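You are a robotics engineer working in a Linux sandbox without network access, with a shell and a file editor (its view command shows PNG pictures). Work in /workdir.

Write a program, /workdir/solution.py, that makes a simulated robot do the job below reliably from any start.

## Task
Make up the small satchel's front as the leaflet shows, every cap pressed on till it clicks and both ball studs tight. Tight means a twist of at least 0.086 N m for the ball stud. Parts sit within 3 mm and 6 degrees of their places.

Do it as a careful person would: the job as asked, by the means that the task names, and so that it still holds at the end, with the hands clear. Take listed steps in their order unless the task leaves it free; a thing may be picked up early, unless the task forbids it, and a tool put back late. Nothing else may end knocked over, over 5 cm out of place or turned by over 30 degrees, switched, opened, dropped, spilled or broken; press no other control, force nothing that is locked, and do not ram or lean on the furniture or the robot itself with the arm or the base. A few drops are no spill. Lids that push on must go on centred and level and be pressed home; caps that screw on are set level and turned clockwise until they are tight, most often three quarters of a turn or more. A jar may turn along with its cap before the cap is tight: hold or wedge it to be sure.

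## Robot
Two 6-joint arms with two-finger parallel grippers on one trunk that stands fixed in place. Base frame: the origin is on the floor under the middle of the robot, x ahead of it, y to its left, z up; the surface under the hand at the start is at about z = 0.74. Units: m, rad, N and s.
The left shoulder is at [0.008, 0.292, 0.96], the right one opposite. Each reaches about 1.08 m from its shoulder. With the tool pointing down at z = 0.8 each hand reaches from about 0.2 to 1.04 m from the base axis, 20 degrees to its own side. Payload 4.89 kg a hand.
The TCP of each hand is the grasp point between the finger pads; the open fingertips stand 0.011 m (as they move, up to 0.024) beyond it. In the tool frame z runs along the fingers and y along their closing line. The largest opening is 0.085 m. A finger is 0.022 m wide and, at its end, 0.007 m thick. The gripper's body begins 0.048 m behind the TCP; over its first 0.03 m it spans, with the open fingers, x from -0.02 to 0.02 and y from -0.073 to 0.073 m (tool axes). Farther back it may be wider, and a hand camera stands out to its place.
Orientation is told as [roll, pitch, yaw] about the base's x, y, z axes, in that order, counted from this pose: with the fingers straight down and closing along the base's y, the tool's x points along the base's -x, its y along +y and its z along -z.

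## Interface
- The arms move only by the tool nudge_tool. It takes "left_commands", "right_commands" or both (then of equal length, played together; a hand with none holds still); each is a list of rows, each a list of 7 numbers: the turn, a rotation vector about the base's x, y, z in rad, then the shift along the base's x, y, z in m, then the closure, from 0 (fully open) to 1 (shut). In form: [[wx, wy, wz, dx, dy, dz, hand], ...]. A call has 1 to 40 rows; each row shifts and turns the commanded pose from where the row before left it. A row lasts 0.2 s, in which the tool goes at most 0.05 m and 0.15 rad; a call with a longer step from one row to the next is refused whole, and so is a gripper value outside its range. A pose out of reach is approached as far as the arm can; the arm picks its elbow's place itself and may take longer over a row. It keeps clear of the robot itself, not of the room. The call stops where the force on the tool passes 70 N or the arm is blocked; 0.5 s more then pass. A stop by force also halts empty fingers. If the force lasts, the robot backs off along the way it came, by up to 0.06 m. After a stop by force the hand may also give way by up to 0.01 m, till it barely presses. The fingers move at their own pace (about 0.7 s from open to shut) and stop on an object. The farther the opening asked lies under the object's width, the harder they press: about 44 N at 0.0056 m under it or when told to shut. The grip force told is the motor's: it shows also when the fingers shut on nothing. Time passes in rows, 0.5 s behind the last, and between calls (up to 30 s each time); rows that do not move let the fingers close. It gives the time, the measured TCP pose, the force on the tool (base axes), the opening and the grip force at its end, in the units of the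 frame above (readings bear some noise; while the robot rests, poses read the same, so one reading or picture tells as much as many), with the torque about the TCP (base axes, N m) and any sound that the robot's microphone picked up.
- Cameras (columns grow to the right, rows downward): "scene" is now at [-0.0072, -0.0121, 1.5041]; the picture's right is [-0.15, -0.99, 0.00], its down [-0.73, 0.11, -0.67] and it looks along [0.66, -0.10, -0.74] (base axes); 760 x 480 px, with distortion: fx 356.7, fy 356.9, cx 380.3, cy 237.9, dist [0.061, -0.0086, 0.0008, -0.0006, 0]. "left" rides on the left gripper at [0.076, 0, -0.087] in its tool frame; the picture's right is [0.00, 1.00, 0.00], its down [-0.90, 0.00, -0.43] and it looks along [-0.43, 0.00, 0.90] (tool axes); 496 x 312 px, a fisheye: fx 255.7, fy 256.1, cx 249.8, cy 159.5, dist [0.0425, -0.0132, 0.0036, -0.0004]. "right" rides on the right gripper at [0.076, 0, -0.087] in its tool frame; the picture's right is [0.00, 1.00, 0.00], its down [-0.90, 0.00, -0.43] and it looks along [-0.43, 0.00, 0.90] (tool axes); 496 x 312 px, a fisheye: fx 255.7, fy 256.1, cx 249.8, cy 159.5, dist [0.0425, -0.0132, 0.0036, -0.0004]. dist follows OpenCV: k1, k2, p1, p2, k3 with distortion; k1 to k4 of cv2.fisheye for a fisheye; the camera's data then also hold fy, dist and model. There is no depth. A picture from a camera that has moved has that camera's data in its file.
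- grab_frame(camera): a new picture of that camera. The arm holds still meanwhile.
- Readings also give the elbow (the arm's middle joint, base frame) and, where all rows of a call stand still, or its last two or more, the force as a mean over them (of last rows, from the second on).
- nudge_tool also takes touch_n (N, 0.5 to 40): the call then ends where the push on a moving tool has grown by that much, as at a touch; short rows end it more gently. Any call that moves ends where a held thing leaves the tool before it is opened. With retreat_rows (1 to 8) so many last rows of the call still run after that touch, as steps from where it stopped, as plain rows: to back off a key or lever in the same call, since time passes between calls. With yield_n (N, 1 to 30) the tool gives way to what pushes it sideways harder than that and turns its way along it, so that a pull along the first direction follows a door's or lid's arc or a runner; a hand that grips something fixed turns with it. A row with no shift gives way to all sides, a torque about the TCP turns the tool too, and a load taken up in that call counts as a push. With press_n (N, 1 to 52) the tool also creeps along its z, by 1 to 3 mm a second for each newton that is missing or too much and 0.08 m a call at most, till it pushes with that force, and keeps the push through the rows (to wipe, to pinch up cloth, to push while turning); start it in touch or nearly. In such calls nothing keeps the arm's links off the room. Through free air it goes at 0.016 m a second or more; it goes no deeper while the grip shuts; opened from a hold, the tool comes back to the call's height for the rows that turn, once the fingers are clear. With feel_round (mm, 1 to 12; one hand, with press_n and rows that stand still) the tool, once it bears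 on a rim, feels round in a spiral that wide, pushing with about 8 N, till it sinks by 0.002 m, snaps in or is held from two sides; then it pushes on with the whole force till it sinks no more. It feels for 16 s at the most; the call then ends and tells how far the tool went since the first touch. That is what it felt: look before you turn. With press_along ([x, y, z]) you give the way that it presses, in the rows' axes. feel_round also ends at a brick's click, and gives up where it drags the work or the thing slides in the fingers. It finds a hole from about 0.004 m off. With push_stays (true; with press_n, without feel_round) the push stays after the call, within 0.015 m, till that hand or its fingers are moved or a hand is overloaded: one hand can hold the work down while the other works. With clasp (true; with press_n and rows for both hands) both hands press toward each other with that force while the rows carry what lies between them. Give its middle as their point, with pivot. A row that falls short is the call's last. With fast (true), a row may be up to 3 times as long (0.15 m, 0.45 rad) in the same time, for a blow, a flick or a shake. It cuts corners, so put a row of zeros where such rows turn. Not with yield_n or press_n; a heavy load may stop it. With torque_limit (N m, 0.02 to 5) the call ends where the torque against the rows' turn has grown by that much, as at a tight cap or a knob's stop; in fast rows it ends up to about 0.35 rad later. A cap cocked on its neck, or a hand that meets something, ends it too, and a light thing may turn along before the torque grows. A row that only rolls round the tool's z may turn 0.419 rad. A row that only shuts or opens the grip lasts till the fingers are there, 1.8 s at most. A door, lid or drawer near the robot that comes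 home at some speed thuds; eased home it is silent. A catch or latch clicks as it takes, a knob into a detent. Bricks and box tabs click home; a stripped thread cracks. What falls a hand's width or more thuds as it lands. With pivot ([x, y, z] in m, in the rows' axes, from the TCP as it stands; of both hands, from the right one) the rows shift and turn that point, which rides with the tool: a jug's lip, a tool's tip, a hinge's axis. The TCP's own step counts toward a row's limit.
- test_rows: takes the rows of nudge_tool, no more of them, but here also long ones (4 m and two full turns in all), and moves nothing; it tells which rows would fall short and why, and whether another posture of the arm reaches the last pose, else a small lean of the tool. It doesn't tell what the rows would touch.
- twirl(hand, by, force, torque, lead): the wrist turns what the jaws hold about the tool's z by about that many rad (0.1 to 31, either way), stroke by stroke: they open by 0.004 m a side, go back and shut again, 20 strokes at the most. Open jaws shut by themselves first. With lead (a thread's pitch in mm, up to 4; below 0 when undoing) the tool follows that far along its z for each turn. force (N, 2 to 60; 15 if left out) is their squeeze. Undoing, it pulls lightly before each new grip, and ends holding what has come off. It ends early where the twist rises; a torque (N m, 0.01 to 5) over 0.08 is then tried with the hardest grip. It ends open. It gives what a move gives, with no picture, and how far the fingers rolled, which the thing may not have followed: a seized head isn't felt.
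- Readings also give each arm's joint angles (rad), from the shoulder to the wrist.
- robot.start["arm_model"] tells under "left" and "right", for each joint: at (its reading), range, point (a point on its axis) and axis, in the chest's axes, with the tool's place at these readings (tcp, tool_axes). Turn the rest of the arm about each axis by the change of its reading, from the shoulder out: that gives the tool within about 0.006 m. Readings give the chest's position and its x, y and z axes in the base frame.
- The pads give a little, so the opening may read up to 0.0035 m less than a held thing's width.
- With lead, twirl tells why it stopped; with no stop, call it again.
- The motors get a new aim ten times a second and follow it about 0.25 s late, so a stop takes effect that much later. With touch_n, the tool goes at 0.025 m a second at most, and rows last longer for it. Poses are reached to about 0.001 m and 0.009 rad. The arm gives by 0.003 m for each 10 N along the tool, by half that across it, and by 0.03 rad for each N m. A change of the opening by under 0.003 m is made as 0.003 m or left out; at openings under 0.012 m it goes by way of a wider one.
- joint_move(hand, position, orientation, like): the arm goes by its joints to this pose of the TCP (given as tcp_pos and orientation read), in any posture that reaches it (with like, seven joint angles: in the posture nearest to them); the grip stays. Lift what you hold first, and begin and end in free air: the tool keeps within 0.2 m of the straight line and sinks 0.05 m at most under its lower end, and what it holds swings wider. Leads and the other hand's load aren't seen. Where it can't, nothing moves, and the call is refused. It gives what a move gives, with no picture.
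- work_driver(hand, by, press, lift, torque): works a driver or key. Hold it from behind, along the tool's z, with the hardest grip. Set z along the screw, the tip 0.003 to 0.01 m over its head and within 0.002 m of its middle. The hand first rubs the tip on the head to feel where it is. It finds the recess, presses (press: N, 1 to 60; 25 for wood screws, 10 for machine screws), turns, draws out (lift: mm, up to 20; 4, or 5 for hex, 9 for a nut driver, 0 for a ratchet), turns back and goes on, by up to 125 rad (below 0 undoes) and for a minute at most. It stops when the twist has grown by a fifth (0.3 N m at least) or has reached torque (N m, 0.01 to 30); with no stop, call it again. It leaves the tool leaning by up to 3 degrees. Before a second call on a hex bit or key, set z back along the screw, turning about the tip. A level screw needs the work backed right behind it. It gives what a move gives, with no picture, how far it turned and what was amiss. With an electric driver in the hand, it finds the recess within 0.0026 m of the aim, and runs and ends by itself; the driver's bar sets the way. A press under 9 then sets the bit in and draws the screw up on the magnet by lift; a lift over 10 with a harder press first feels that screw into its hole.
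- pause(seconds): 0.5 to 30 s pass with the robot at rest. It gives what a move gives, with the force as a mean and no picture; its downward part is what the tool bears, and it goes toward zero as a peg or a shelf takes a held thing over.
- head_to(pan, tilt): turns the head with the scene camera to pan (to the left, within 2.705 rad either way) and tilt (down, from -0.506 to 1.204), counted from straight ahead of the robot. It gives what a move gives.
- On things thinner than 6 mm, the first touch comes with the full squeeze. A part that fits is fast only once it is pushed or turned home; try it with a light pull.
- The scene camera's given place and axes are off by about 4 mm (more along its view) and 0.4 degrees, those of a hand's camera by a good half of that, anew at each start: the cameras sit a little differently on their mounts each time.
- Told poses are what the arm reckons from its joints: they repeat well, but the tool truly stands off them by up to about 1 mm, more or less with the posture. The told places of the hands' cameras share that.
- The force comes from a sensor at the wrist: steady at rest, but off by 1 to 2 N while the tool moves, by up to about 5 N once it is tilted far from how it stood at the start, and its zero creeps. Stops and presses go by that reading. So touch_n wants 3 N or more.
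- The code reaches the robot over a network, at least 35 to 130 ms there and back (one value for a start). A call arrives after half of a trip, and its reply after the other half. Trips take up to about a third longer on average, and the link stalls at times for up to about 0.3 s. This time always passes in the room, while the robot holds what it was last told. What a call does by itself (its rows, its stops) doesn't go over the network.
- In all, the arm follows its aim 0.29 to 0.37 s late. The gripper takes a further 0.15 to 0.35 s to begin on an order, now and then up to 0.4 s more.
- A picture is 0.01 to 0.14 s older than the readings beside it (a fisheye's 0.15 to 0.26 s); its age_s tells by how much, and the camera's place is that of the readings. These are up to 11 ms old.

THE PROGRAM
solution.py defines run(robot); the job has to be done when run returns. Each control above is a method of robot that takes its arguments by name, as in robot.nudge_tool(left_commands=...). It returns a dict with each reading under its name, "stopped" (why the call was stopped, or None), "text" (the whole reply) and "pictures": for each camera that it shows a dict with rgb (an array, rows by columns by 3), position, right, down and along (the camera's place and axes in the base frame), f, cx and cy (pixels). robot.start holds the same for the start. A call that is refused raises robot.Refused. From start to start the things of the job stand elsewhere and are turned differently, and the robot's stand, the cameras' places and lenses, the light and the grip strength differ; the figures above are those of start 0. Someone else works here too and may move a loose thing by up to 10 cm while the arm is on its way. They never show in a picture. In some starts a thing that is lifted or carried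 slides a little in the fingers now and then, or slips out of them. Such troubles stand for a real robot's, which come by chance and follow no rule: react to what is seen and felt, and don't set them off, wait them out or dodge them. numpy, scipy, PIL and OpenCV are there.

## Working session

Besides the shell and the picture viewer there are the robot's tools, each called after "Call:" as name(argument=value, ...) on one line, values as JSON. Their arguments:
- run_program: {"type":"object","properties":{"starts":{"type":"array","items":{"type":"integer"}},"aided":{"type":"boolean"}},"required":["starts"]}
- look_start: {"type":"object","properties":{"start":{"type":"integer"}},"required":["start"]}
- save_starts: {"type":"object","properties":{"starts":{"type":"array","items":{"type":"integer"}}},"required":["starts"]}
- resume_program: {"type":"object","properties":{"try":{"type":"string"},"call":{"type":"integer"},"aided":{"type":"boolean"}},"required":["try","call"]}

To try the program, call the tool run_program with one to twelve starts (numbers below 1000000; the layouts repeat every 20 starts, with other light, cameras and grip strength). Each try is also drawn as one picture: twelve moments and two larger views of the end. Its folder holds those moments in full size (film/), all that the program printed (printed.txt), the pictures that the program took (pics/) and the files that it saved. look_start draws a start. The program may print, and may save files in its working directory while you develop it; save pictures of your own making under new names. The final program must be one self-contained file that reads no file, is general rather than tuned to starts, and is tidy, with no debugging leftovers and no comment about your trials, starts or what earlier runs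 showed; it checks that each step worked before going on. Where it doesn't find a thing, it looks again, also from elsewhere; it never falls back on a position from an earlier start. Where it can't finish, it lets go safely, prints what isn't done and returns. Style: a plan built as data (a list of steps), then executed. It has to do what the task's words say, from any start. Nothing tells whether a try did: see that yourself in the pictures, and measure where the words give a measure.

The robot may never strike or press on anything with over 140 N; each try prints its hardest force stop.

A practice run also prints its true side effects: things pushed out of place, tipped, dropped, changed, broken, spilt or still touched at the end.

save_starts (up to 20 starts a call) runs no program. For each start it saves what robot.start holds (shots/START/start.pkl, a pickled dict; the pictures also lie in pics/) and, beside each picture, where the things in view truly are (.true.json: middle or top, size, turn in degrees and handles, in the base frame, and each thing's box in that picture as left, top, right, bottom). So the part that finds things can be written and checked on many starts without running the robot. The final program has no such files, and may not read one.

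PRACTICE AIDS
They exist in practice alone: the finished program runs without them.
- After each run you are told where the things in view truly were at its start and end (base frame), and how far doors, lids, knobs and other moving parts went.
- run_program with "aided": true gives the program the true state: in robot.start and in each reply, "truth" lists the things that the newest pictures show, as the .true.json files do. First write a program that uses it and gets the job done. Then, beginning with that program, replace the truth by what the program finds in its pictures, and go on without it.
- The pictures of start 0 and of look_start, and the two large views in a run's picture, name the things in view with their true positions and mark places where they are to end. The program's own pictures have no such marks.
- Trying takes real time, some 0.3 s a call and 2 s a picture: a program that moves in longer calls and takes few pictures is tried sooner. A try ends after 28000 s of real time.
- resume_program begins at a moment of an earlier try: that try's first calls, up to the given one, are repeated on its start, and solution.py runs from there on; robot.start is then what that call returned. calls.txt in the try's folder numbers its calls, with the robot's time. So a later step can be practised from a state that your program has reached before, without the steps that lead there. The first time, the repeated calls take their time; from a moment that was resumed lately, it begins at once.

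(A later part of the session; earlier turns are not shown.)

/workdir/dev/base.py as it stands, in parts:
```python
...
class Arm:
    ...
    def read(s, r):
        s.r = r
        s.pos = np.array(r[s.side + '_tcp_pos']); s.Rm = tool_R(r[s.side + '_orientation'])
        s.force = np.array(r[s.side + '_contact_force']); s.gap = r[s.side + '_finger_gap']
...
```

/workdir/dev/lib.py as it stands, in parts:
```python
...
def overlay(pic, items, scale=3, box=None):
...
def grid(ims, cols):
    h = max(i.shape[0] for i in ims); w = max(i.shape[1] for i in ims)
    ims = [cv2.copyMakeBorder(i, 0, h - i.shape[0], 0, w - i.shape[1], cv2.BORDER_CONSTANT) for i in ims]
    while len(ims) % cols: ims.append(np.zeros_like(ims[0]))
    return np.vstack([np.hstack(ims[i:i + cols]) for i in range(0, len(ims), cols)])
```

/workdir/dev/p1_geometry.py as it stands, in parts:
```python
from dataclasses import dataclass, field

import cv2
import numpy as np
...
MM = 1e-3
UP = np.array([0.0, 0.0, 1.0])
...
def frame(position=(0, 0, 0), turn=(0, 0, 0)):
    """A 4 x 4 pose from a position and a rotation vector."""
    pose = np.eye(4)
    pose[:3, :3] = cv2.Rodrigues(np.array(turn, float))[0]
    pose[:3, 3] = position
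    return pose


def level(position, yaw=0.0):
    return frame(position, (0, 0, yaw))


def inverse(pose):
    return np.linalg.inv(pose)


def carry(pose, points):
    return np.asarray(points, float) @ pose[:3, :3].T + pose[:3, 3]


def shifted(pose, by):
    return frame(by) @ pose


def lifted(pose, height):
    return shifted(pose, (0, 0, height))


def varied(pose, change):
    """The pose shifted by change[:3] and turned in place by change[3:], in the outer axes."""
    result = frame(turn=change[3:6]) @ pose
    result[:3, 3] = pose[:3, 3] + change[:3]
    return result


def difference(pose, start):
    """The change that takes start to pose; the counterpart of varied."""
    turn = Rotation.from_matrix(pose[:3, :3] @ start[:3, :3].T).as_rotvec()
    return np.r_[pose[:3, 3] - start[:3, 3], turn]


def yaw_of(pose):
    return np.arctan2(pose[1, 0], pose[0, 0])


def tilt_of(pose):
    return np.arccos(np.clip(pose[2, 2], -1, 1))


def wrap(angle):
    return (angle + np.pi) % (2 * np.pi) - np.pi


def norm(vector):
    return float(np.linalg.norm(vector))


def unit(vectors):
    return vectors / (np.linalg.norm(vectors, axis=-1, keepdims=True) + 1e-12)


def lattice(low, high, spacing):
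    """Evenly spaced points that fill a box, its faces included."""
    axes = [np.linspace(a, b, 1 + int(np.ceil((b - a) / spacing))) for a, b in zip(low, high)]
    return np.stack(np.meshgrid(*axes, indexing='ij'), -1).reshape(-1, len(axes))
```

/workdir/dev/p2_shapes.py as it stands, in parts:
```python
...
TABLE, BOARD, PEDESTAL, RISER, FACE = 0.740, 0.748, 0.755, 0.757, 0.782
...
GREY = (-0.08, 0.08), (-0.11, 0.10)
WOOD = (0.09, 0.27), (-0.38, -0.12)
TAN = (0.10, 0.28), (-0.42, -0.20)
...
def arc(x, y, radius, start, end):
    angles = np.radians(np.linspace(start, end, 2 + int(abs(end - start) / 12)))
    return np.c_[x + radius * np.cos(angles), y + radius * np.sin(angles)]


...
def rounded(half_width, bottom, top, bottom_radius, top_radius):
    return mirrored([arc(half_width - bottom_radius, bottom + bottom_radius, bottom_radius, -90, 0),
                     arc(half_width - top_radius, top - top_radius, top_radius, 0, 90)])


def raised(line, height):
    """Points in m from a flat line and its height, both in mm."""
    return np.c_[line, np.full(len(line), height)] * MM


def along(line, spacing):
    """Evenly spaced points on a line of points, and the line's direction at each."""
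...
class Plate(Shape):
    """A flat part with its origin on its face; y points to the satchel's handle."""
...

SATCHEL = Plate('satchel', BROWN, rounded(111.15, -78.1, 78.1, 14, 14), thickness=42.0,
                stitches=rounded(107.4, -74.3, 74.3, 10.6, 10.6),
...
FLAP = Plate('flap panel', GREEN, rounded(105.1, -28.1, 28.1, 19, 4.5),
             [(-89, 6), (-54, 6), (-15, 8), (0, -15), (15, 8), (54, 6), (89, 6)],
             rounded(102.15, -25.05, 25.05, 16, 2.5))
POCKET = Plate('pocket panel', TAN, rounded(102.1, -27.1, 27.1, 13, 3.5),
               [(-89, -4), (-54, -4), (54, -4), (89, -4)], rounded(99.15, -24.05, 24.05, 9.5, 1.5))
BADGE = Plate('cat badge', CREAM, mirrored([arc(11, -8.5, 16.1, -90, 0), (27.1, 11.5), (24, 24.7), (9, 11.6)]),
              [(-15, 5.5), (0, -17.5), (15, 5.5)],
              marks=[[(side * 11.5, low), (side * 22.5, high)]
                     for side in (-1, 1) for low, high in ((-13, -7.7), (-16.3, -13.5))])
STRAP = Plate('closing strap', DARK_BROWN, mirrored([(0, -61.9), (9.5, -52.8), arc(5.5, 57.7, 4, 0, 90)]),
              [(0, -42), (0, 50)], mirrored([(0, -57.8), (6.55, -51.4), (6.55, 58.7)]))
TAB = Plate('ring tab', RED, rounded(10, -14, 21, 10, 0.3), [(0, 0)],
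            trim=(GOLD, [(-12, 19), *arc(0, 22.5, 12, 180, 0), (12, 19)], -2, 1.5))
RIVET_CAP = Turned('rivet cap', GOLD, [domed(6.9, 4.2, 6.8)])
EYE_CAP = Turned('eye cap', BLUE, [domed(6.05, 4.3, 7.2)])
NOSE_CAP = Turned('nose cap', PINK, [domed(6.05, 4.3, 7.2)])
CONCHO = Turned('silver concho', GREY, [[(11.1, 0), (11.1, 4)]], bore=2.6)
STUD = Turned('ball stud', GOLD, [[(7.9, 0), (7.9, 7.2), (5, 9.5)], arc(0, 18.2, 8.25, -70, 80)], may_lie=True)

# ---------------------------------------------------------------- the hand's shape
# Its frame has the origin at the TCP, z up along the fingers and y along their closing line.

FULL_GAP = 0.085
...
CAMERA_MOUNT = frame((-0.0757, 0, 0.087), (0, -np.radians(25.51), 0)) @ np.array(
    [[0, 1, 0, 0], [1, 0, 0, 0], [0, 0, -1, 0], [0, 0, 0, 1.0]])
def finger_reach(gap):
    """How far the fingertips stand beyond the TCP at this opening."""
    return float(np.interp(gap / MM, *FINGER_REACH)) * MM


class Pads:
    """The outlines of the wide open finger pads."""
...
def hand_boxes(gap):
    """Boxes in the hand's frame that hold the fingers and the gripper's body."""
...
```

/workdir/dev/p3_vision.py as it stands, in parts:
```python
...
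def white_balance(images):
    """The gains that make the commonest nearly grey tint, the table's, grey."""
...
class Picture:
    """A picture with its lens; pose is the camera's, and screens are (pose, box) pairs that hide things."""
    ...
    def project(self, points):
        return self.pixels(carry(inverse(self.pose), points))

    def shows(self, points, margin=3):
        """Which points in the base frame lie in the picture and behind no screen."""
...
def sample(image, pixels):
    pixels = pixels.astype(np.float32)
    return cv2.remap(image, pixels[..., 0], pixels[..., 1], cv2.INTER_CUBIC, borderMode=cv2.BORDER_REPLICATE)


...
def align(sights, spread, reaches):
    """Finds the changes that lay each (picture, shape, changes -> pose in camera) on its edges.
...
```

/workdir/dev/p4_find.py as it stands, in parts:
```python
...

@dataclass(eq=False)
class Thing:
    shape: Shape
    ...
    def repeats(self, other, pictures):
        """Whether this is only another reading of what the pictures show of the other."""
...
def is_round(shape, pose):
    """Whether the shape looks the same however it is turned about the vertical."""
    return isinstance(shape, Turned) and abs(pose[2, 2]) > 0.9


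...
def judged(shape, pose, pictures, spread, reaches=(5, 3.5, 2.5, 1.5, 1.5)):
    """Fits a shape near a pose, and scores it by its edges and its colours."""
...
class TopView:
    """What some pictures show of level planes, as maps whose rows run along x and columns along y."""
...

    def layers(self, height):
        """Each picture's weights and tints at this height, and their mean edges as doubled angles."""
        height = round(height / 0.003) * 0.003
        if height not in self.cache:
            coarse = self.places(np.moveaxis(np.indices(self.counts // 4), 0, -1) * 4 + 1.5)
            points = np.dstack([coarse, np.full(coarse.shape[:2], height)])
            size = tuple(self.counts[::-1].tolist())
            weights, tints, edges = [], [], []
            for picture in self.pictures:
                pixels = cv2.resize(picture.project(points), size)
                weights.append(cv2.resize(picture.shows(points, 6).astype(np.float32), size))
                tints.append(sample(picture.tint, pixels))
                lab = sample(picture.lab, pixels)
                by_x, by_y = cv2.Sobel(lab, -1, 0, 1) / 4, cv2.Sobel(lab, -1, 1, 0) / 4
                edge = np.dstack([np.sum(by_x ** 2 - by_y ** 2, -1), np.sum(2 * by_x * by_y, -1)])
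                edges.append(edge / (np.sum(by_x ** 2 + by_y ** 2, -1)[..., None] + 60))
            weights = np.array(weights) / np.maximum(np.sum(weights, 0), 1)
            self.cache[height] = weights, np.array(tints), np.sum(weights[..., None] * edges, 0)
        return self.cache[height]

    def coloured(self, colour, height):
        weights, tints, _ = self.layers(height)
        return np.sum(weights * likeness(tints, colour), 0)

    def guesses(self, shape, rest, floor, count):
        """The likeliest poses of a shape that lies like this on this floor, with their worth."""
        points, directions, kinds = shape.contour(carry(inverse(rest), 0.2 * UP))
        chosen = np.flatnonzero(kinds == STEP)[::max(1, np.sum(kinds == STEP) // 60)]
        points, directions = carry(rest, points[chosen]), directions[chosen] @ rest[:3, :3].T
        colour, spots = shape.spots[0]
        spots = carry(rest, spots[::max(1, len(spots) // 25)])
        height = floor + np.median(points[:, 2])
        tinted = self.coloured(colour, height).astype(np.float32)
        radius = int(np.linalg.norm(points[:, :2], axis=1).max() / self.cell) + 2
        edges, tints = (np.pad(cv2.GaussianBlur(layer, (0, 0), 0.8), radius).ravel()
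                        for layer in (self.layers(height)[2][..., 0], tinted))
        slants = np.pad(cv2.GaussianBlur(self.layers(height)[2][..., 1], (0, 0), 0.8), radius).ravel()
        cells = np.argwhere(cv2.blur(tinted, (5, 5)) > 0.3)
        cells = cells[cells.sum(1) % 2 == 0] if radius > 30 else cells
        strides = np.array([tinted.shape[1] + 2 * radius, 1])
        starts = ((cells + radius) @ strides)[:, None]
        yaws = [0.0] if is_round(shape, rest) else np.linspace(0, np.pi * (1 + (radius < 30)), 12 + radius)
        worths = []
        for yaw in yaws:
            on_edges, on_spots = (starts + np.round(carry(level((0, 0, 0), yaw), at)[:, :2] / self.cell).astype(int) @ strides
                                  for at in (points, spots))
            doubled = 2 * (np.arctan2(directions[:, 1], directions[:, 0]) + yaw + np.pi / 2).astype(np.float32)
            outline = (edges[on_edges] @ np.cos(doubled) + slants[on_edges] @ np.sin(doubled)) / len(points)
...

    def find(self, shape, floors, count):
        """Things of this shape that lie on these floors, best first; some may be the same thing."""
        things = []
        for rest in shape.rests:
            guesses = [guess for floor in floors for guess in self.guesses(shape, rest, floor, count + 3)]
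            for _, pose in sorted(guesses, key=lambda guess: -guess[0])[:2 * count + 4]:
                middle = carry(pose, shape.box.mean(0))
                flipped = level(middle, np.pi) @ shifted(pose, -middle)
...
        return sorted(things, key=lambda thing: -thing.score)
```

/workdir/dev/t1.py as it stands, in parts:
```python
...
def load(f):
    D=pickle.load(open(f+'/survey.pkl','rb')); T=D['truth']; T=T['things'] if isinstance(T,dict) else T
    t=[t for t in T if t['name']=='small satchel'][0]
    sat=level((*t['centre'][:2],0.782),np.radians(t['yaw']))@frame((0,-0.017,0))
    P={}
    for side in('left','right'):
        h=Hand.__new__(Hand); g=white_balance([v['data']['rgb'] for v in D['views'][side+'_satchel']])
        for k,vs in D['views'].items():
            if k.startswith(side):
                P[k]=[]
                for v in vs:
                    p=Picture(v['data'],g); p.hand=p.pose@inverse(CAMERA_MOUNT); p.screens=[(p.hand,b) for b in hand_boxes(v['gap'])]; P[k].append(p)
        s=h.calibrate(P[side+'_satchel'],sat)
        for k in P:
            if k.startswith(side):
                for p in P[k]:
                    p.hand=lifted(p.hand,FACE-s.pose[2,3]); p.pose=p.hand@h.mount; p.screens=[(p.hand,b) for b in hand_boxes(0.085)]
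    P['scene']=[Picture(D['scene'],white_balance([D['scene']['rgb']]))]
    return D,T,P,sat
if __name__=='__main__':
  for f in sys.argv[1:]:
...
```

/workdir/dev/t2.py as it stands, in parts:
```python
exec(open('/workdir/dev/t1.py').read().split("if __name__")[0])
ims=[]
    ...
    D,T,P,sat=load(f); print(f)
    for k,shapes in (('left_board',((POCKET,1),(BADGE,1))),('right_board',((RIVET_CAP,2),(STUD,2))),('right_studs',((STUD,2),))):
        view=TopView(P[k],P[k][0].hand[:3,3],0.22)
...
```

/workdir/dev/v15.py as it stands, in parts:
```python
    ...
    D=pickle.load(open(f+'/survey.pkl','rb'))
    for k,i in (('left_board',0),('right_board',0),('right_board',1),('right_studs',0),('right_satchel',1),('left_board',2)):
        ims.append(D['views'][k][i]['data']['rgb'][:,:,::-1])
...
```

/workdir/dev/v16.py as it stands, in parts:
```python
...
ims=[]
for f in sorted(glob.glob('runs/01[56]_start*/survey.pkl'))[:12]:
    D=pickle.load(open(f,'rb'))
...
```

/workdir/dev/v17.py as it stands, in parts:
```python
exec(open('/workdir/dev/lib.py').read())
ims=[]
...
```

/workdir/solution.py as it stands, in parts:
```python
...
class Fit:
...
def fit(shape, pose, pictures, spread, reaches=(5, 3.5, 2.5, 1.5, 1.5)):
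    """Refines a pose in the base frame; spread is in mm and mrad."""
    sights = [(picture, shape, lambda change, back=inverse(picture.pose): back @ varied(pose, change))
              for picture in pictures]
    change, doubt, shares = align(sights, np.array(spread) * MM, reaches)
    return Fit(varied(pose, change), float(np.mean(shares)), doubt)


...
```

View /workdir/pics/t.png

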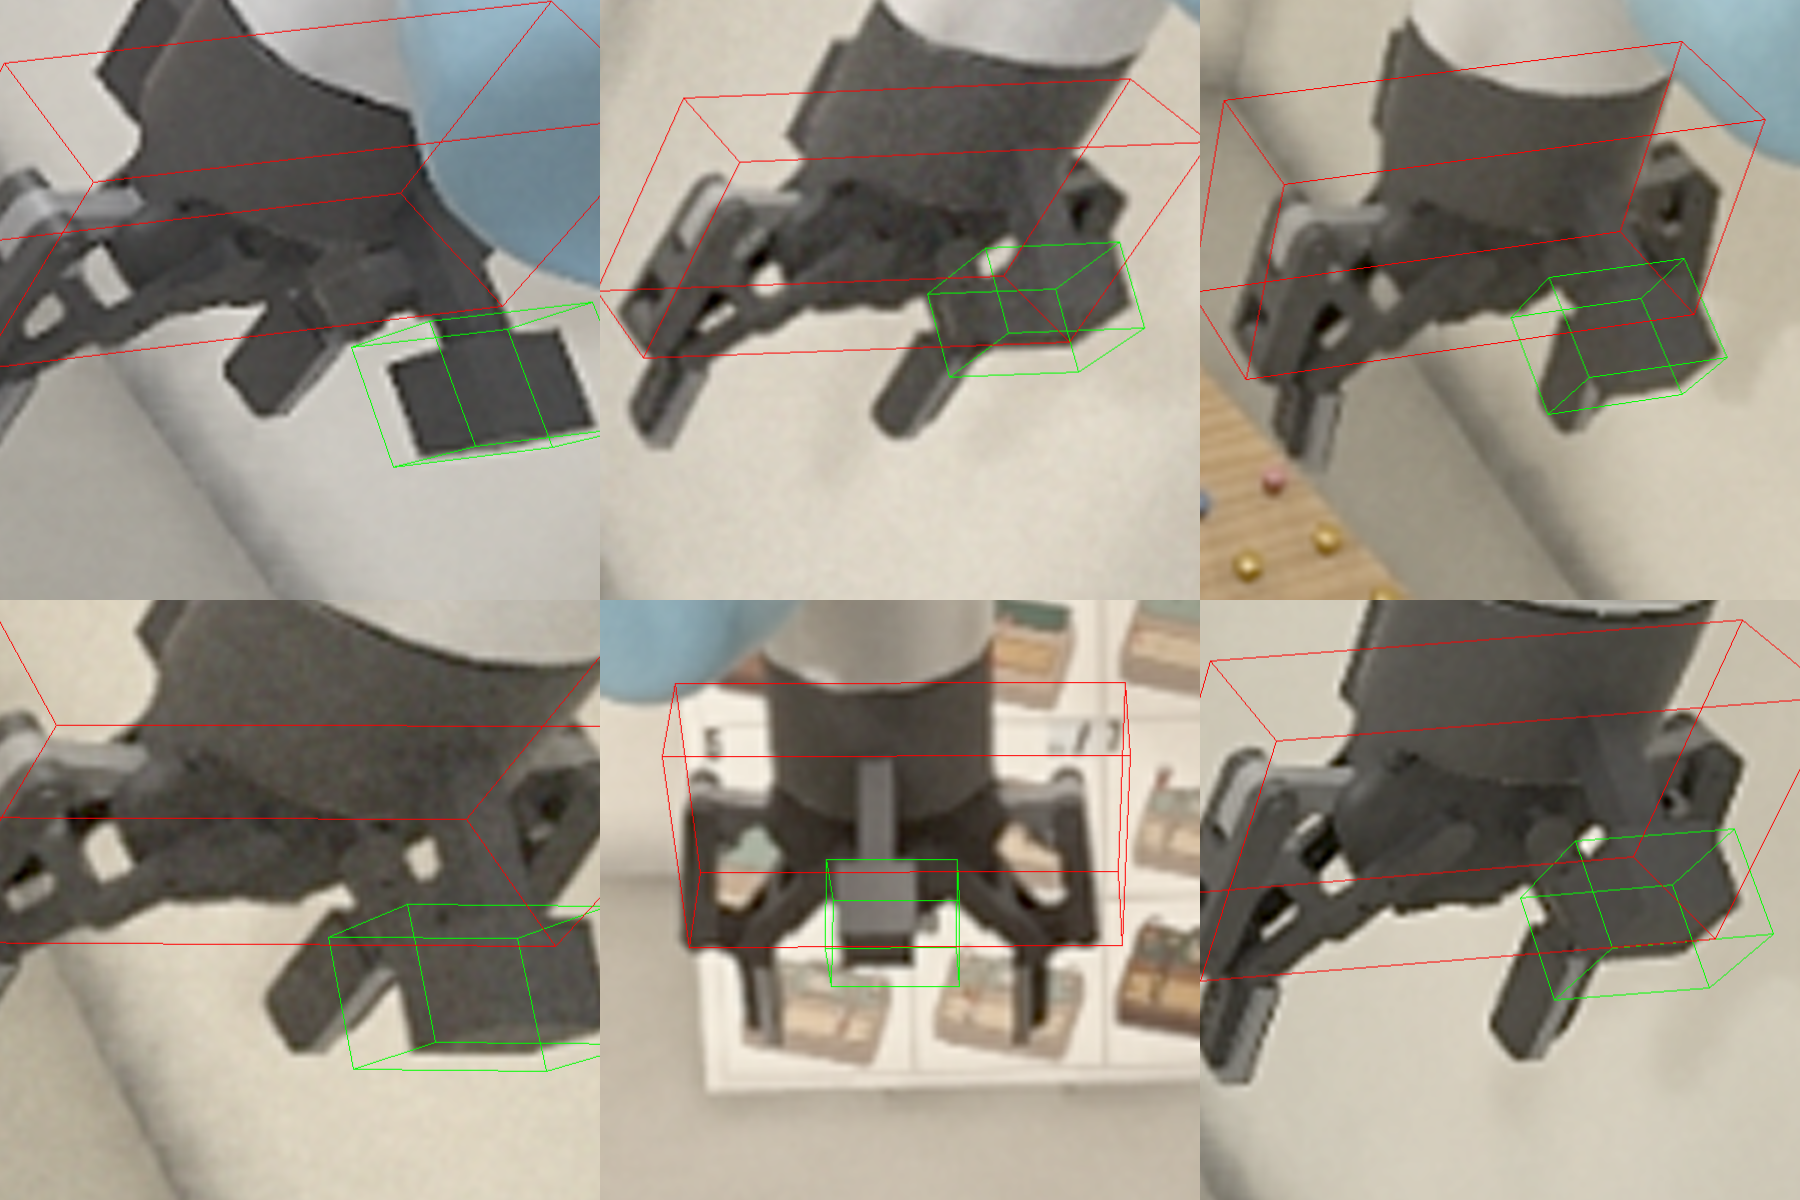

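```bash
cd /workdir; python3 - <<'E'
s=open('/workdir/dev/p2_shapes.py').read()
s=s.replace('''POCKET = Plate('pocket panel', TAN, rounded(102.1, -27.1, 27.1, 13, 3.5),
               [(-89, -4), (-54, -4), (54, -4), (89, -4)], rounded(99.15, -24.05, 24.05, 9.5, 1.5))''',
'''POCKET = Plate('pocket panel', TAN, rounded(102.1, -27.1, 27.1, 13, 3.5), [(-89, -4), (-54, -4), (54, -4), (89, -4)])''')
s=s.replace('''SATCHEL = Plate(''','''LEAFLET = Plate('leaflet', GREY, rounded(210, 0, 297, 0.3, 0.3), thickness=0.0)
LEAFLET_SLOPE = np.radians(63)
SATCHEL = Plate(''')
open('/workdir/dev/p2_shapes.py','w').write(s)
s=open('/workdir/dev/p4_find.py').read()
s=s.replace("def guesses(self, shape, rest, floor, count):","def guesses(self, shape, rest, floor, bears, count):")
s=s.replace("""        cells = cells[cells.sum(1) % 2 == 0] if radius > 30 else cells
""","""        cells = cells[bears(self.places(cells), floor) & ((cells.sum(1) % 2 == 0) | (radius < 30))]
""")
a=s.index('    def find(')
s=s[:a]+'''    def find(self, shape, floors, bears, count):
        """Things of this shape on those floors for which bears(places, floor) holds, best first."""
        things = []
        for rest in shape.rests:
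            usable = [floor for floor in floors if floor != shape.stand or rest is shape.rests[0]]
            guesses = [guess for floor in usable for guess in self.guesses(shape, rest, floor, bears, count)]
            for _, pose in sorted(guesses, key=lambda guess: -guess[0])[:count + 2]:
                middle = carry(pose, shape.box.mean(0))
                flipped = level(middle, np.pi) @ shifted(pose, -middle)
                things += [judged(shape, start, self.pictures, [3, 3, 2, 0, 0, 0 if is_round(shape, rest) else 80])
                           for start in ([pose] if is_round(shape, rest) else [pose, flipped])]
        return sorted(things, key=lambda thing: -thing.score)


def find_wall(scene):
    """The y of the wall on the right, from the dark crease along its foot."""
    xs, ys = np.arange(0.36, 0.95, 0.004), np.arange(-0.9, -0.4, 0.002)
    points = np.stack(np.meshgrid(xs, ys, TABLE, indexing='ij'), -1)[:, :, 0]
    light = sample(scene.lab[..., 0], scene.project(points))
    return float(ys[6 + np.argmax(np.median(light[:, 12:] + light[:, :-12] - 2 * light[:, 6:-6], axis=0))])


def find_leaflet(scene, behind):
    """The pose of the leaflet's foot: it is a busy patch with a calm border, farther off than behind."""
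    light = scene.lab[..., 0]
    slope = np.hypot(cv2.Sobel(light, -1, 0, 1), cv2.Sobel(light, -1, 1, 0)) / 4
    busy = cv2.GaussianBlur(slope ** 2 / (slope ** 2 + 25), (0, 0), 1.2)
    inside = raised(lattice((-195, 15), (195, 255), 30), 0)
    outside = along(raised(rounded(228, -20, 315, 1, 1), 0), 25 * MM)[0]
    places = lattice((behind[0] + 0.06, behind[1] - 0.3, TABLE), (behind[0] + 0.36, behind[1] + 0.3, TABLE), 0.01)
    things = []
    for yaw in np.radians(np.arange(-120, -59, 5)):
        pose = level((0, 0, 0), yaw) @ frame(turn=(LEAFLET_SLOPE, 0, 0))
        within, around = (sample(busy, scene.project(places[:, None] + carry(pose, points))).mean(1)
                          for points in (inside, outside))
        things.append(Thing(LEAFLET, shifted(pose, places[np.argmax(within - around)]), np.max(within - around)))
    fits = [fit(LEAFLET, thing.pose, [scene], [20, 20, 0, 0, 0, 80])
            for thing in sorted(things, key=lambda thing: -thing.score)[:4]]
    return max(fits, key=lambda result: result.share)
'''
open('/workdir/dev/p4_find.py','w').write(s)
E
cat > dev/t3.py <<'E'
exec(open('/workdir/dev/t1.py').read().split("if __name__")[0])
ims=[]
for f in sorted(glob.glob('runs/01[56]_start*')):
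    D,T,P,sat=load(f); t0=time.time()
    view=TopView(P['scene'],(0.7,0),(0.35,0.65),3*MM)
    s=view.find(SATCHEL,[TABLE],lambda p,f:True,2)
    t1=time.time(); l=find_leaflet(P['scene'][0],s[0].pose[:3,3]); t2=time.time()
    hp=[p for k in P if k.startswith('right') for p in P[k]]
    l2=fit(LEAFLET,l.pose,hp,[20,20,0,0,0,50],(12,8,5,3,2,1.5))
    l3=fit(LEAFLET,l2.pose,hp+P['scene'],[20,20,5,50,50,50],(5,3,2,1.5))
    v2=TopView(P['right_satchel'],s[0].pose[:3,3],0.17); s2=v2.find(SATCHEL,[TABLE],lambda p,f:True,1)
    print(f[-2:],'sat',['%.2f'%x.score for x in s[:3]],difference(s[0].pose,sat)[[0,1,2,5]]*1e3,['%.2f'%x.score for x in s2[:3]],difference(s2[0].pose,sat)[[0,1,2,5]]*1e3,'%.1fs %.1fs'%(t1-t0,t2-t1))
    print('    leaf %.2f'%l.share,l.pose[:2,3]*1e3,'%.0f'%np.degrees(yaw_of(l.pose)),'hand',difference(l2.pose,l.pose)[[0,1,5]]*1e3,'%.2f'%l2.share,'free tilt %.1f z %.1f'%(np.degrees(tilt_of(l3.pose)),l3.pose[2,3]*1e3))
    if len(ims)<12: ims+=[overlay(P['scene'][0],[(LEAFLET,l.pose)],3,(200,150)),overlay(P['right_studs'][0],[(LEAFLET,l2.pose)],1)]
cv2.imwrite('pics/t.png',grid(ims,4))
E
export OMP_NUM_THREADS=1 OPENBLAS_NUM_THREADS=1; python3 dev/t3.py
```

```text
20 sat ['0.47', '0.36', '0.21'] [-5.44  4.88 -2.52 -9.61] ['0.70', '0.49'] [ 1.14  0.9   0.   -6.21] 0.3s 1.0s
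    leaf 0.66 [ 898.22 -229.92] -92 hand [10.25 -2.16  1.04] 0.65 free tilt 61.1 z 744.8
21 sat ['0.43', '0.31', '0.25'] [ 1.91  0.13 -3.37  7.35] ['0.75', '0.53'] [ 0.64 -1.41  0.    7.15] 0.3s 0.7s
    leaf 0.69 [897.35 -49.68] -90 hand [  1.5   -0.93 -16.88] 0.67 free tilt 61.5 z 740.9
22 sat ['0.44', '0.31', '0.30'] [-1.48 -6.71 -6.42 -7.91] ['0.73', '0.52'] [-0.69 -2.3  -0.   -4.53] 0.3s 0.7s
    leaf 0.67 [ 818.7  -189.42] -99 hand [ 9.89  6.19 -0.72] 0.64 free tilt 62.6 z 745.6
23 sat ['0.39', '0.28', '0.14'] [ 0.26  7.07 -6.27  0.99] ['0.79', '0.56'] [0.73 0.87 0.   6.8 ] 0.3s 0.7s
    leaf 0.60 [816.65  19.82] -87 hand [ 6.43 -6.37  1.96] 0.44 free tilt 55.2 z 744.4
24 sat ['0.40', '0.30', '0.19'] [-3.75  2.2  -1.8   9.14] ['0.82', '0.58'] [ 0.45  1.94 -0.    5.82] 0.3s 0.7s
    leaf 0.65 [ 900.56 -172.74] -89 hand [ 8.28 -2.35 -9.78] 0.49 free tilt 60.3 z 748.8
25 sat ['0.32', '0.31', '0.16'] [ 1.98  0.04 -4.31 -5.26] ['0.73', '0.51'] [0.45 1.26 0.   0.86] 0.3s 0.7s
    leaf 0.66 [880.21  10.53] -92 hand [ 3.18  3.23 -9.29] 0.47 free tilt 60.6 z 744.5
26 sat ['0.39', '0.34', '0.17'] [ 0.48 -0.91 -4.29  3.55] ['0.77', '0.54'] [ 1.07  0.75  0.   -1.57] 0.3s 0.8s
    leaf 0.58 [ 850.7  -212.69] -87 hand [ 6.86  2.4  -6.85] 0.42 free tilt 59.1 z 745.9
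27 sat ['0.36', '0.29', '0.16'] [ 2.05  0.93 -1.23 -4.36] ['0.76', '0.54'] [ 0.88 -2.76  0.   -0.53] 0.3s 0.9s
    leaf 0.64 [886.89 -27.7 ] -92 hand [-1.91 -2.21  0.24] 0.71 free tilt 59.9 z 743.6
28 sat ['0.32', '0.31', '0.17'] [ 4.12  0.1  -2.77  4.92] ['0.79', '0.56'] [-0.51  0.99  0.    1.05] 0.4s 0.9s
    leaf 0.62 [800.06 -49.19] -89 hand [ -2.07   0.73 -18.85] 0.63 free tilt 59.0 z 740.5
29 sat ['0.31', '0.28', '0.15'] [ 6.27  1.84  3.32 -8.21] ['0.79', '0.56'] [1.36 0.64 0.   2.11] 0.4s 1.2s
    leaf 0.53 [920.98 -58.73] -89 hand [ 1.3   8.04 -6.14] 0.30 free tilt 61.6 z 760.5
31 sat ['0.42', '0.30', '0.18'] [ 1.58  0.92  0.18 -9.99] ['0.72', '0.51'] [ 2.06  0.45  0.   -4.62] 0.3s 1.0s
    leaf 0.59 [956.72 -72.08] -91 hand [-0.32 -1.66  8.45] 0.62 free tilt 63.2 z 743.8
33 sat ['0.43', '0.32', '0.28'] [ 2.5   3.79 -1.77  9.85] ['0.66', '0.47'] [ 1.64 -0.91 -0.   10.  ] 0.3s 0.9s
    leaf 0.65 [1006.84 -136.03] -91 hand [-1.77 -2.83 -5.72] 0.54 free tilt 59.7 z 745.5
36 sat ['0.44', '0.34', '0.20'] [ 9.36 -2.46 -2.79  5.04] ['0.76', '0.54'] [0.01 0.12 0.   4.95] 0.3s 0.8s
    leaf 0.64 [ 963.12 -104.13] -92 hand [-7.7   4.1  -8.84] 0.50 free tilt 60.2 z 742.0
37 sat ['0.43', '0.34', '0.19'] [ 2.27  3.75 -1.38 -0.97] ['0.78', '0.55'] [ 1.37 -0.78  0.   -5.43] 0.3s 0.8s
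    leaf 0.68 [1000.16  -40.33] -91 hand [ 0.57 -1.79  0.76] 0.46 free tilt 60.1 z 745.5
39 sat ['0.42', '0.31', '0.20'] [ 3.4   1.26 -3.87 17.32] ['0.78', '0.55'] [-0.66 -1.09 -0.    9.27] 0.3s 0.8s
    leaf 0.62 [953.75 -47.47] -89 hand [ -1.57  -2.26 -16.2 ] 0.67 free tilt 55.2 z 743.8
```

View /workdir/pics/t.png

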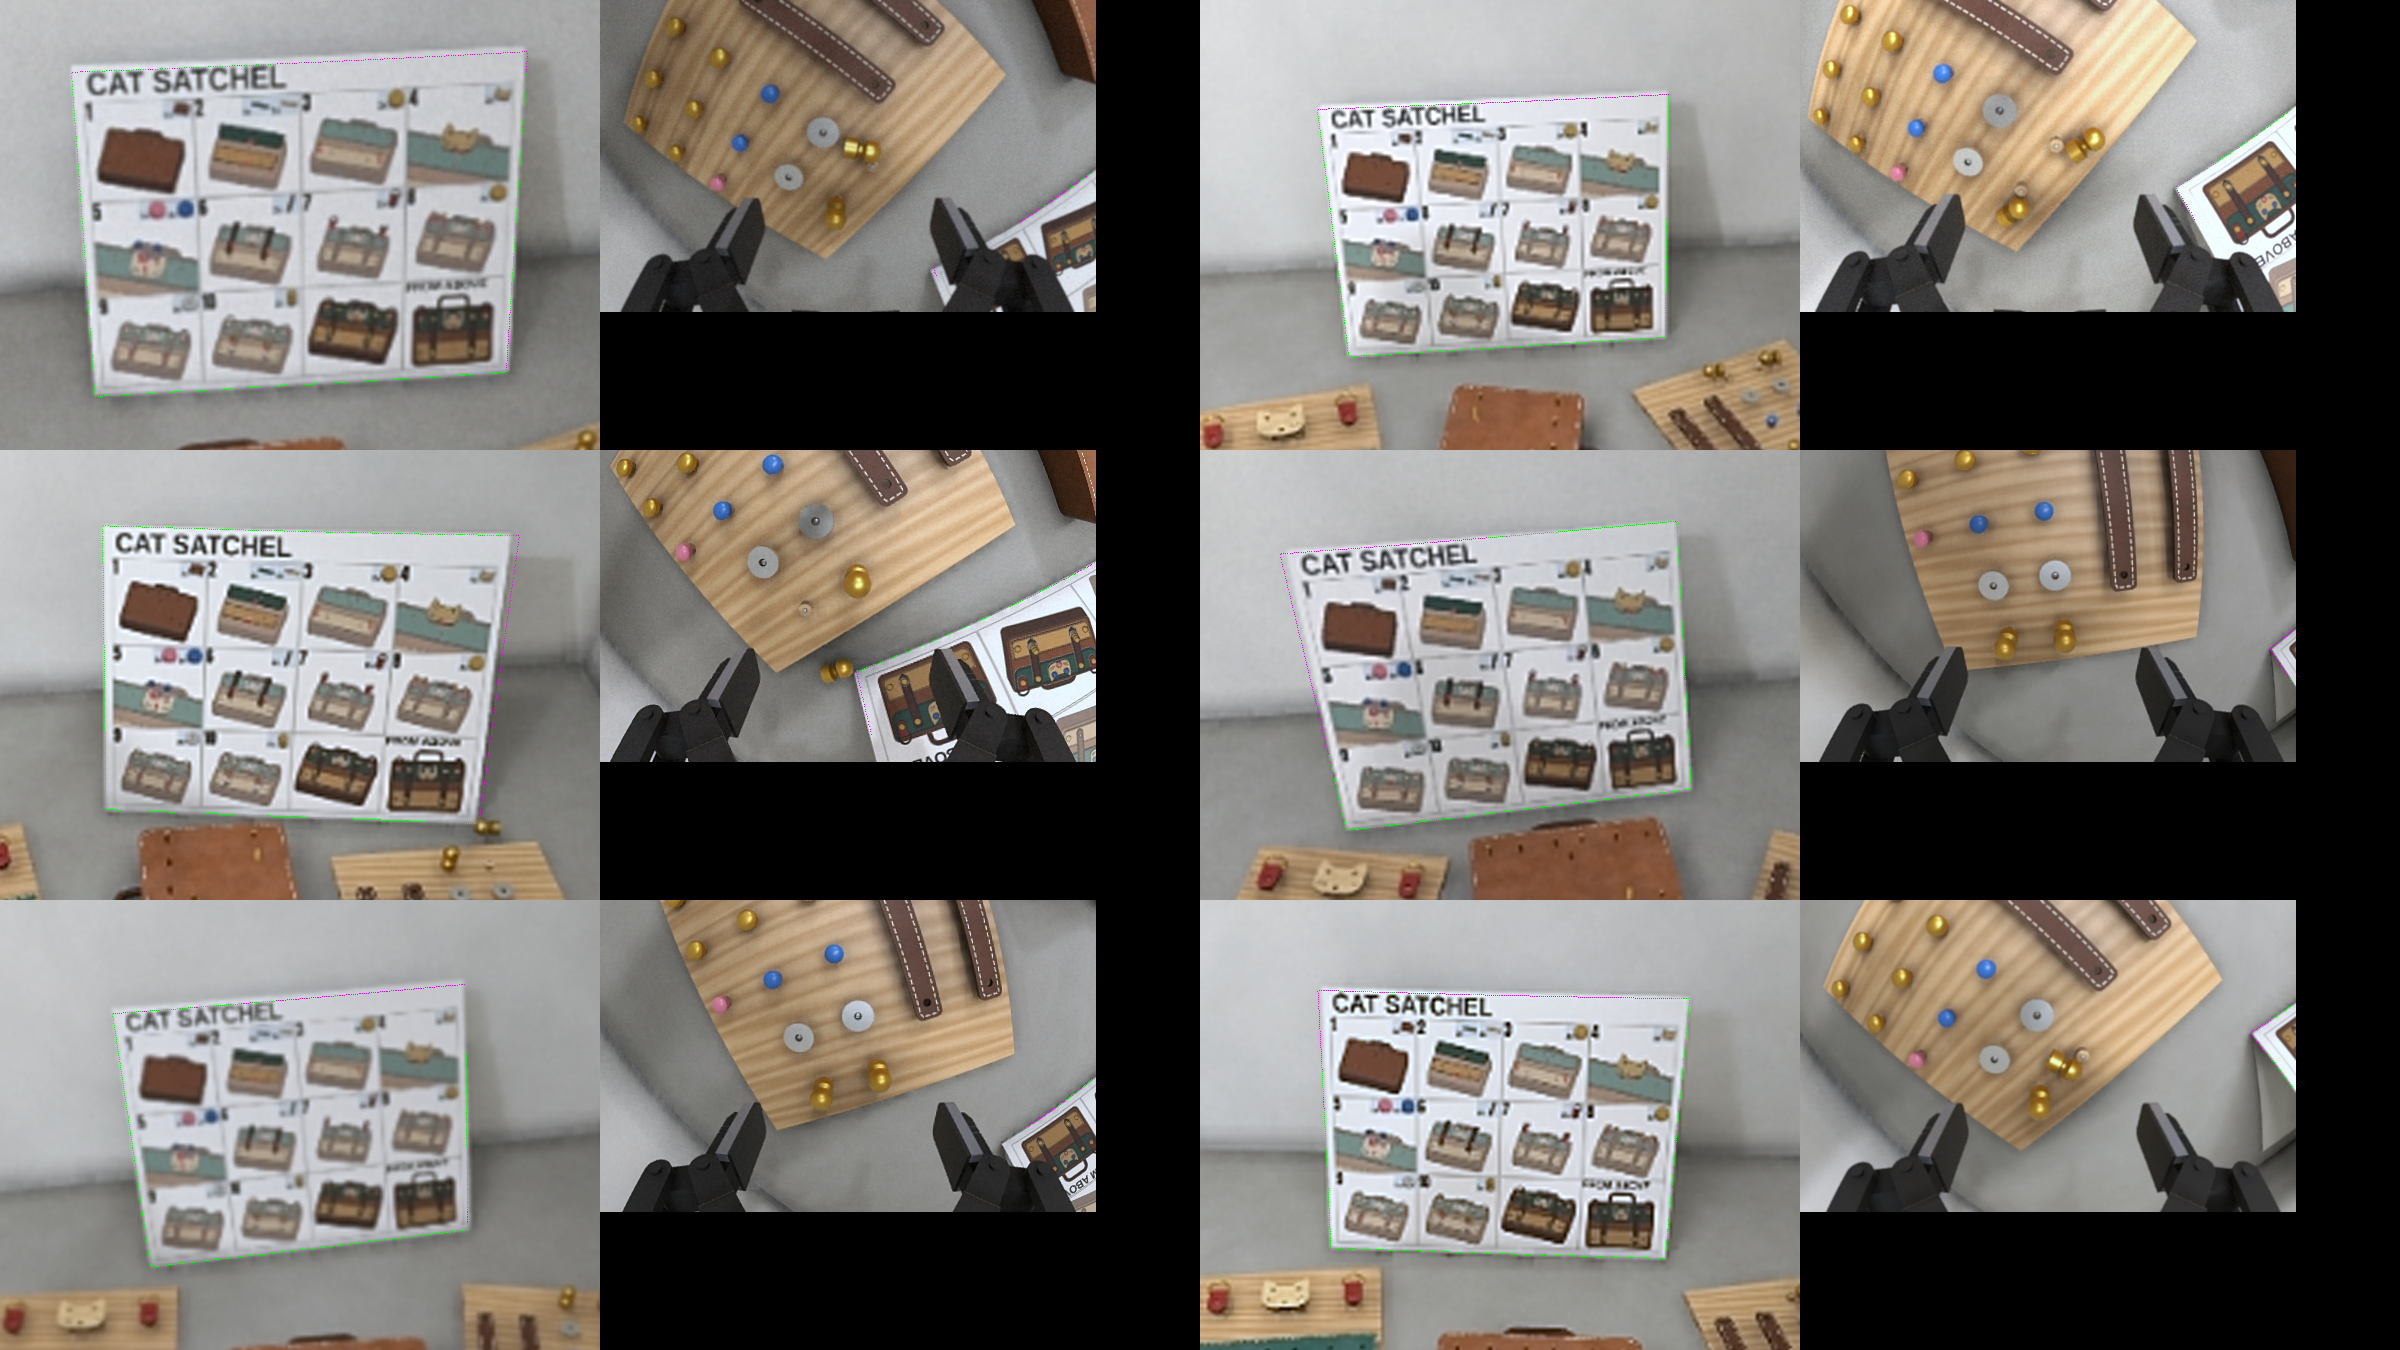

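```bash
cd /workdir; python3 - <<'E'
s=open('/workdir/dev/p2_shapes.py').read()
s=s.replace("LEAFLET_SLOPE = np.radians(63)\n","LEAFLET_REST = frame((0, 0, 0.004), (np.radians(60), 0, 0))\n")
s=s.replace('''

# ---------------------------------------------------------------- the hand's shape''','''
# The satchel's posts: x, y and height.
POSTS = [(0, 27, 13)] + [(side * x, y, height) for side in (-1, 1) for x, y, height in (
    (15, 50, 13), (54.1, 48.1, 13), (89.2, 48.1, 13), (89.2, -44.1, 9), (54.1, -44.1, 17.5))]


# ---------------------------------------------------------------- the hand's shape''')
s+='''

@lru_cache(maxsize=None)
def hand_points(gap):
    """Points that fill the fingers, the gripper, its camera and the wrist's tube."""
    fingers = [lattice(low, high, 0.004 if high[0] < 0.015 else 0.012) for low, high in hand_boxes(gap)]
    camera = carry(CAMERA_MOUNT, lattice((-0.018, -0.018, -0.030), (0.018, 0.018, 0.005), 0.012))
    tube = [raised(arc(0, 0, radius, 0, 360), height) for radius, height in ((40, 72), (42, 110), (48, 150), (50, 200))]
    return np.vstack([*fingers, camera, *tube])
'''
open('/workdir/dev/p2_shapes.py','w').write(s)
s=open('/workdir/dev/p1_geometry.py').read()
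s=s.replace("from dataclasses import dataclass, field\n","from dataclasses import dataclass, field\nfrom functools import lru_cache\n")
s=s.replace('''def yaw_of(pose):
    return np.arctan2(pose[1, 0], pose[0, 0])
''','''def yaw_of(pose):
    """The turn about the vertical, told by the y axis, so that a lean about that axis doesn't change it."""
    return np.arctan2(-pose[0, 1], pose[1, 1])


def glide(start, end, step, turn):
    """Even steps from one pose to another, with the yaw and the lean changing apart."""
    ends = np.array([np.r_[pose[:3, 3], yaw_of(pose), difference(pose, level((0, 0, 0), yaw_of(pose)))[3:]
                           @ level((0, 0, 0), yaw_of(pose))[:3, :3]] for pose in (start, end)])
    change = ends[1] - ends[0]
    count = max(1, int(np.ceil(max(norm(change[:3]) / step, norm(change[3:]) / turn))))
    return [level(at[:3], at[3]) @ frame(turn=at[4:]) for at in np.linspace(*ends, count + 1)[1:]]
''')
open('/workdir/dev/p1_geometry.py','w').write(s)
s=open('/workdir/dev/p4_find.py').read()
s=s.replace("pose = level((0, 0, 0), yaw) @ frame(turn=(LEAFLET_SLOPE, 0, 0))","pose = level((0, 0, 0), yaw) @ LEAFLET_REST")
s=s.replace("    return max(fits, key=lambda result: result.share)\n","    return max(fits, key=lambda result: result.share).pose\n")
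open('/workdir/dev/p4_find.py','w').write(s)
E
cat > dev/p5_hand.py <<'E'


# ---------------------------------------------------------------- moving a hand

class Trouble(Exception):
    """A step didn't go as it should."""


class Hand:
    """One arm. Its pose is reckoned in the frame that its own camera sees."""

    HOUSING = 0.065 * unit(lattice((-1, -1, -1), (1, 1, 1), 1))

    def __init__(self, robot, side):
        self.robot, self.side, self.outward = robot, side, 1 if side == 'left' else -1
        self.base = np.array([0.06, 0.42 * self.outward, 0.96])
        self.mount, self.gains, self.rise, self.offset = CAMERA_MOUNT, 1.0, 0.0, np.zeros(3)
        self.heard_snap = False
        self.note(robot.start)
        self.closure = 0.0

    def note(self, reply):
        self.told = np.array(reply[f'{self.side}_tcp_pos'])
        self.pose = frame(self.told + self.offset,
                          Rotation.from_euler('xyz', reply[f'{self.side}_orientation']).as_rotvec())
        self.gap, self.grip = reply[f'{self.side}_finger_gap'], reply[f'{self.side}_grasp_force']
        self.heard_snap |= any(line.startswith('heard') and 'snap' in line
                               for line in reply.get('text', '').splitlines())
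        return reply.get('stopped')

    def posture(self, pose):
        """For a pose of the hand: points on the wrist's housings, the arm's stretch and the wrist's roll."""
        wrist = pose[:3, 3] + 0.242 * pose[:3, 2]
        x, y, _ = wrist - self.base
        azimuth = np.arctan2(y, x) + self.outward * np.arcsin(min(1, 0.134 / np.hypot(x, y)))
        across = np.array([-np.sin(azimuth), np.cos(azimuth), 0])
        back = unit(across @ np.array([[0, pose[2, 2], -pose[1, 2]], [-pose[2, 2], 0, pose[0, 2]], [0, 0, 0]]))
        joints = wrist + np.array([0 * back, 0.1 * back, 0.1 * back + 0.127 * self.outward * across])
        roll = np.arctan2(back @ pose[:3, 1], -back @ pose[:3, 0])
        return (joints[:, None] + self.HOUSING).reshape(-1, 3), norm(joints[2] - self.base), roll

    def rows(self, poses, step=0.04, turn=0.14):
        path = [self.pose]
        for pose in poses:
            path += glide(path[-1], pose, step, turn)
        changes = [difference(after, before) for before, after in zip(path, path[1:])]
        return [[*change[3:].tolist(), *change[:3].tolist(), self.closure] for change in changes]

    def still(self, count):
        return [[0.0] * 6 + [self.closure]] * count

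    def play(self, rows, **options):
        """Plays rows; gives the reason if they were stopped."""
        for first in range(0, len(rows), 40):
            stopped = self.note(self.robot.nudge_tool(**{f'{self.side}_commands': rows[first:first + 40]}, **options))
            if stopped:
                return stopped
        return None

    def move(self, *poses, step=0.04):
        stopped = self.play(self.rows(poses, step) + self.still(1))
        if stopped:
            raise Trouble(f'the {self.side} arm was {stopped}')

    def feel(self, goal, force=4.0, step=2 * MM):
        """Goes toward the goal till it touches something; gives how high above the goal it ends."""
        self.play(self.rows([goal], step), touch_n=force)
        return self.pose[2, 3] - goal[2, 3]

    def settle(self, target, shift=0.25 * MM, turn=0.004):
        """Corrects the pose by way of small detours, since the arm ignores very small steps."""
        for _ in range(5):
            error = difference(target, self.pose)
            turned = max(abs(error[5]), norm(error[3:5]) / 2) > turn
            if not turned and norm(error[:2]) < shift and abs(error[2]) < 2.5 * shift:
                return
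            goal = target if turned else shifted(self.pose, error[:3])
            self.move(varied(goal, np.array([0, 0, 0.003, 0, 0, 0.02 * turned])), goal)

    def ask_gap(self, gap):
        """Sets the opening for the rows to come."""
        self.closure = float(np.clip(1 - gap / FULL_GAP, 0, 1))

    def set_gap(self, gap):
        self.ask_gap(gap)
        self.play(self.still(2))

    @property
    def holds(self):
        return self.closure > 0 and self.grip > 8 and self.gap > FULL_GAP * (1 - self.closure) + 1.5 * MM

    def snapshot(self):
        return self.robot.grab_frame(camera=self.side)['pictures'][self.side]

    def develop(self, data):
        """The Picture of a snapshot that was taken at the present opening."""
        picture = Picture(data, self.gains)
        picture.hand = lifted(picture.pose @ inverse(CAMERA_MOUNT), self.rise)
        picture.pose = picture.hand @ self.mount
        picture.screens = [(picture.hand, box) for box in hand_boxes(self.gap)]
        return picture

    def look(self):
        picture = self.develop(self.snapshot())
        self.pose, self.offset = picture.hand, picture.hand[:3, 3] - self.told
        return picture

    def calibrate(self, pictures, satchel):
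        """Finds how the camera sits on the hand from views of the satchel and of the open fingers."""
        sights = [(picture, SATCHEL, lambda change, hand=picture.hand:
                   inverse(hand @ varied(CAMERA_MOUNT, change[:6])) @ varied(satchel, change[6:]))
                  for picture in pictures]
        sights += [(picture, Pads(), lambda change: inverse(varied(CAMERA_MOUNT, change[:6]))) for picture in pictures]
        spread = np.array([3, 3, 3, 6, 6, 6, 6, 6, 3, 0, 0, 40]) * MM
        change, _, shares = align(sights, spread, (9, 6, 4, 2.5, 1.5, 1.5))
        satchel = varied(satchel, change[6:])
        self.mount, self.rise = varied(CAMERA_MOUNT, change[:6]), FACE - satchel[2, 3]
        return Fit(lifted(satchel, self.rise), min(shares))
E
cat > dev/p6_room.py <<'E'


# ---------------------------------------------------------------- what stands where

class Heights:
    """A map of how high things stand, in cells of 1 mm."""

    CORNER, SIZE = np.array([0.0, -0.95]), np.array([1300, 1800])

    def __init__(self, cells=None):
        self.cells = np.full(self.SIZE, TABLE, np.float32) if cells is None else cells

    @classmethod
    def index(cls, points):
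        return np.clip(np.round((points[..., :2] - cls.CORNER) / MM), 0, cls.SIZE - 1).astype(np.int32)

    def at(self, points):
        return self.cells[tuple(np.moveaxis(self.index(points), -1, 0))]

    def paint(self, points):
        """Raises the map over the points' hull to the highest of them."""
        hull = cv2.convexHull(np.ascontiguousarray(self.index(points)[:, ::-1]))
        column, row, width, height = cv2.boundingRect(hull)
        patch = cv2.fillConvexPoly(np.zeros((height, width), np.float32), hull - np.int32([column, row]),
                                   float(points[:, 2].max()))
        area = self.cells[row:row + height, column:column + width]
        np.maximum(area, patch, out=area)

    def grown(self, margin):
        return Heights(cv2.dilate(self.cells, np.ones((2 * margin + 1, 2 * margin + 1), np.uint8)))


def pedestal_at(point):
    return raised(arc(*point[:2] / MM, 5.5, 0, 360), PEDESTAL / MM + 3)


class Room:
    """What is known of the table: the fixtures, the satchel with its parts, and the loose parts."""

    def __init__(self):
        self.wall, self.leaflet, self.satchel, self.overview = None, None, None, None
        self.boards, self.stands, self.doubtful = [], [], []
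        self.loose, self.fitted = [], []

    def on_satchel(self):
        return [Thing(shape, self.satchel @ seat) for shape, seat in self.fitted]

    def floors(self):
        """The map of the surfaces that a loose part may lie on."""
        heights = Heights()
        for board in self.boards:
            heights.paint(board)
        for thing in [Thing(SATCHEL, self.satchel), *self.on_satchel()]:
            heights.paint(carry(thing.pose, thing.shape.blocks[0]))
        return heights

    def heights(self, without=None):
        """The map of everything that is known to be there."""
        heights = self.floors()
        heights.paint(lattice((0, -1, 2), (2, self.wall, 2), 9))
        for up in np.arange(0, 0.297, 0.008):
            edge = carry(self.leaflet, [(-0.212, up - 0.004, 0.002), (0.212, up - 0.004, 0.002)])
            behind = 0.2 * unit(self.leaflet[:3, 1] * (1, 1, 0))
            heights.paint(np.vstack([edge, edge + behind]) + 0.010 * UP)
        posts = [carry(self.satchel, raised(arc(x, y, 2, 0, 360), height)) for x, y, height in POSTS]
        things = [Thing(SATCHEL, self.satchel), *self.on_satchel(), *self.loose]
        blocks = [carry(thing.pose, block) for thing in things if thing is not without for block in thing.shape.blocks]
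        for block in self.stands + posts + blocks:
            heights.paint(block)
        return heights

    def note_boards(self, view):
        """Adds the wooden boards that a view shows."""
        wood = (view.coloured(WOOD, BOARD) > 0.6).astype(np.uint8)
        wood = cv2.morphologyEx(wood, cv2.MORPH_OPEN, np.ones((5, 5), np.uint8))
        wood = cv2.morphologyEx(wood, cv2.MORPH_CLOSE, np.ones((7, 7), np.uint8))
        for outline in cv2.findContours(wood, cv2.RETR_EXTERNAL, cv2.CHAIN_APPROX_SIMPLE)[0]:
            if cv2.contourArea(outline) * view.cell ** 2 > 0.004:
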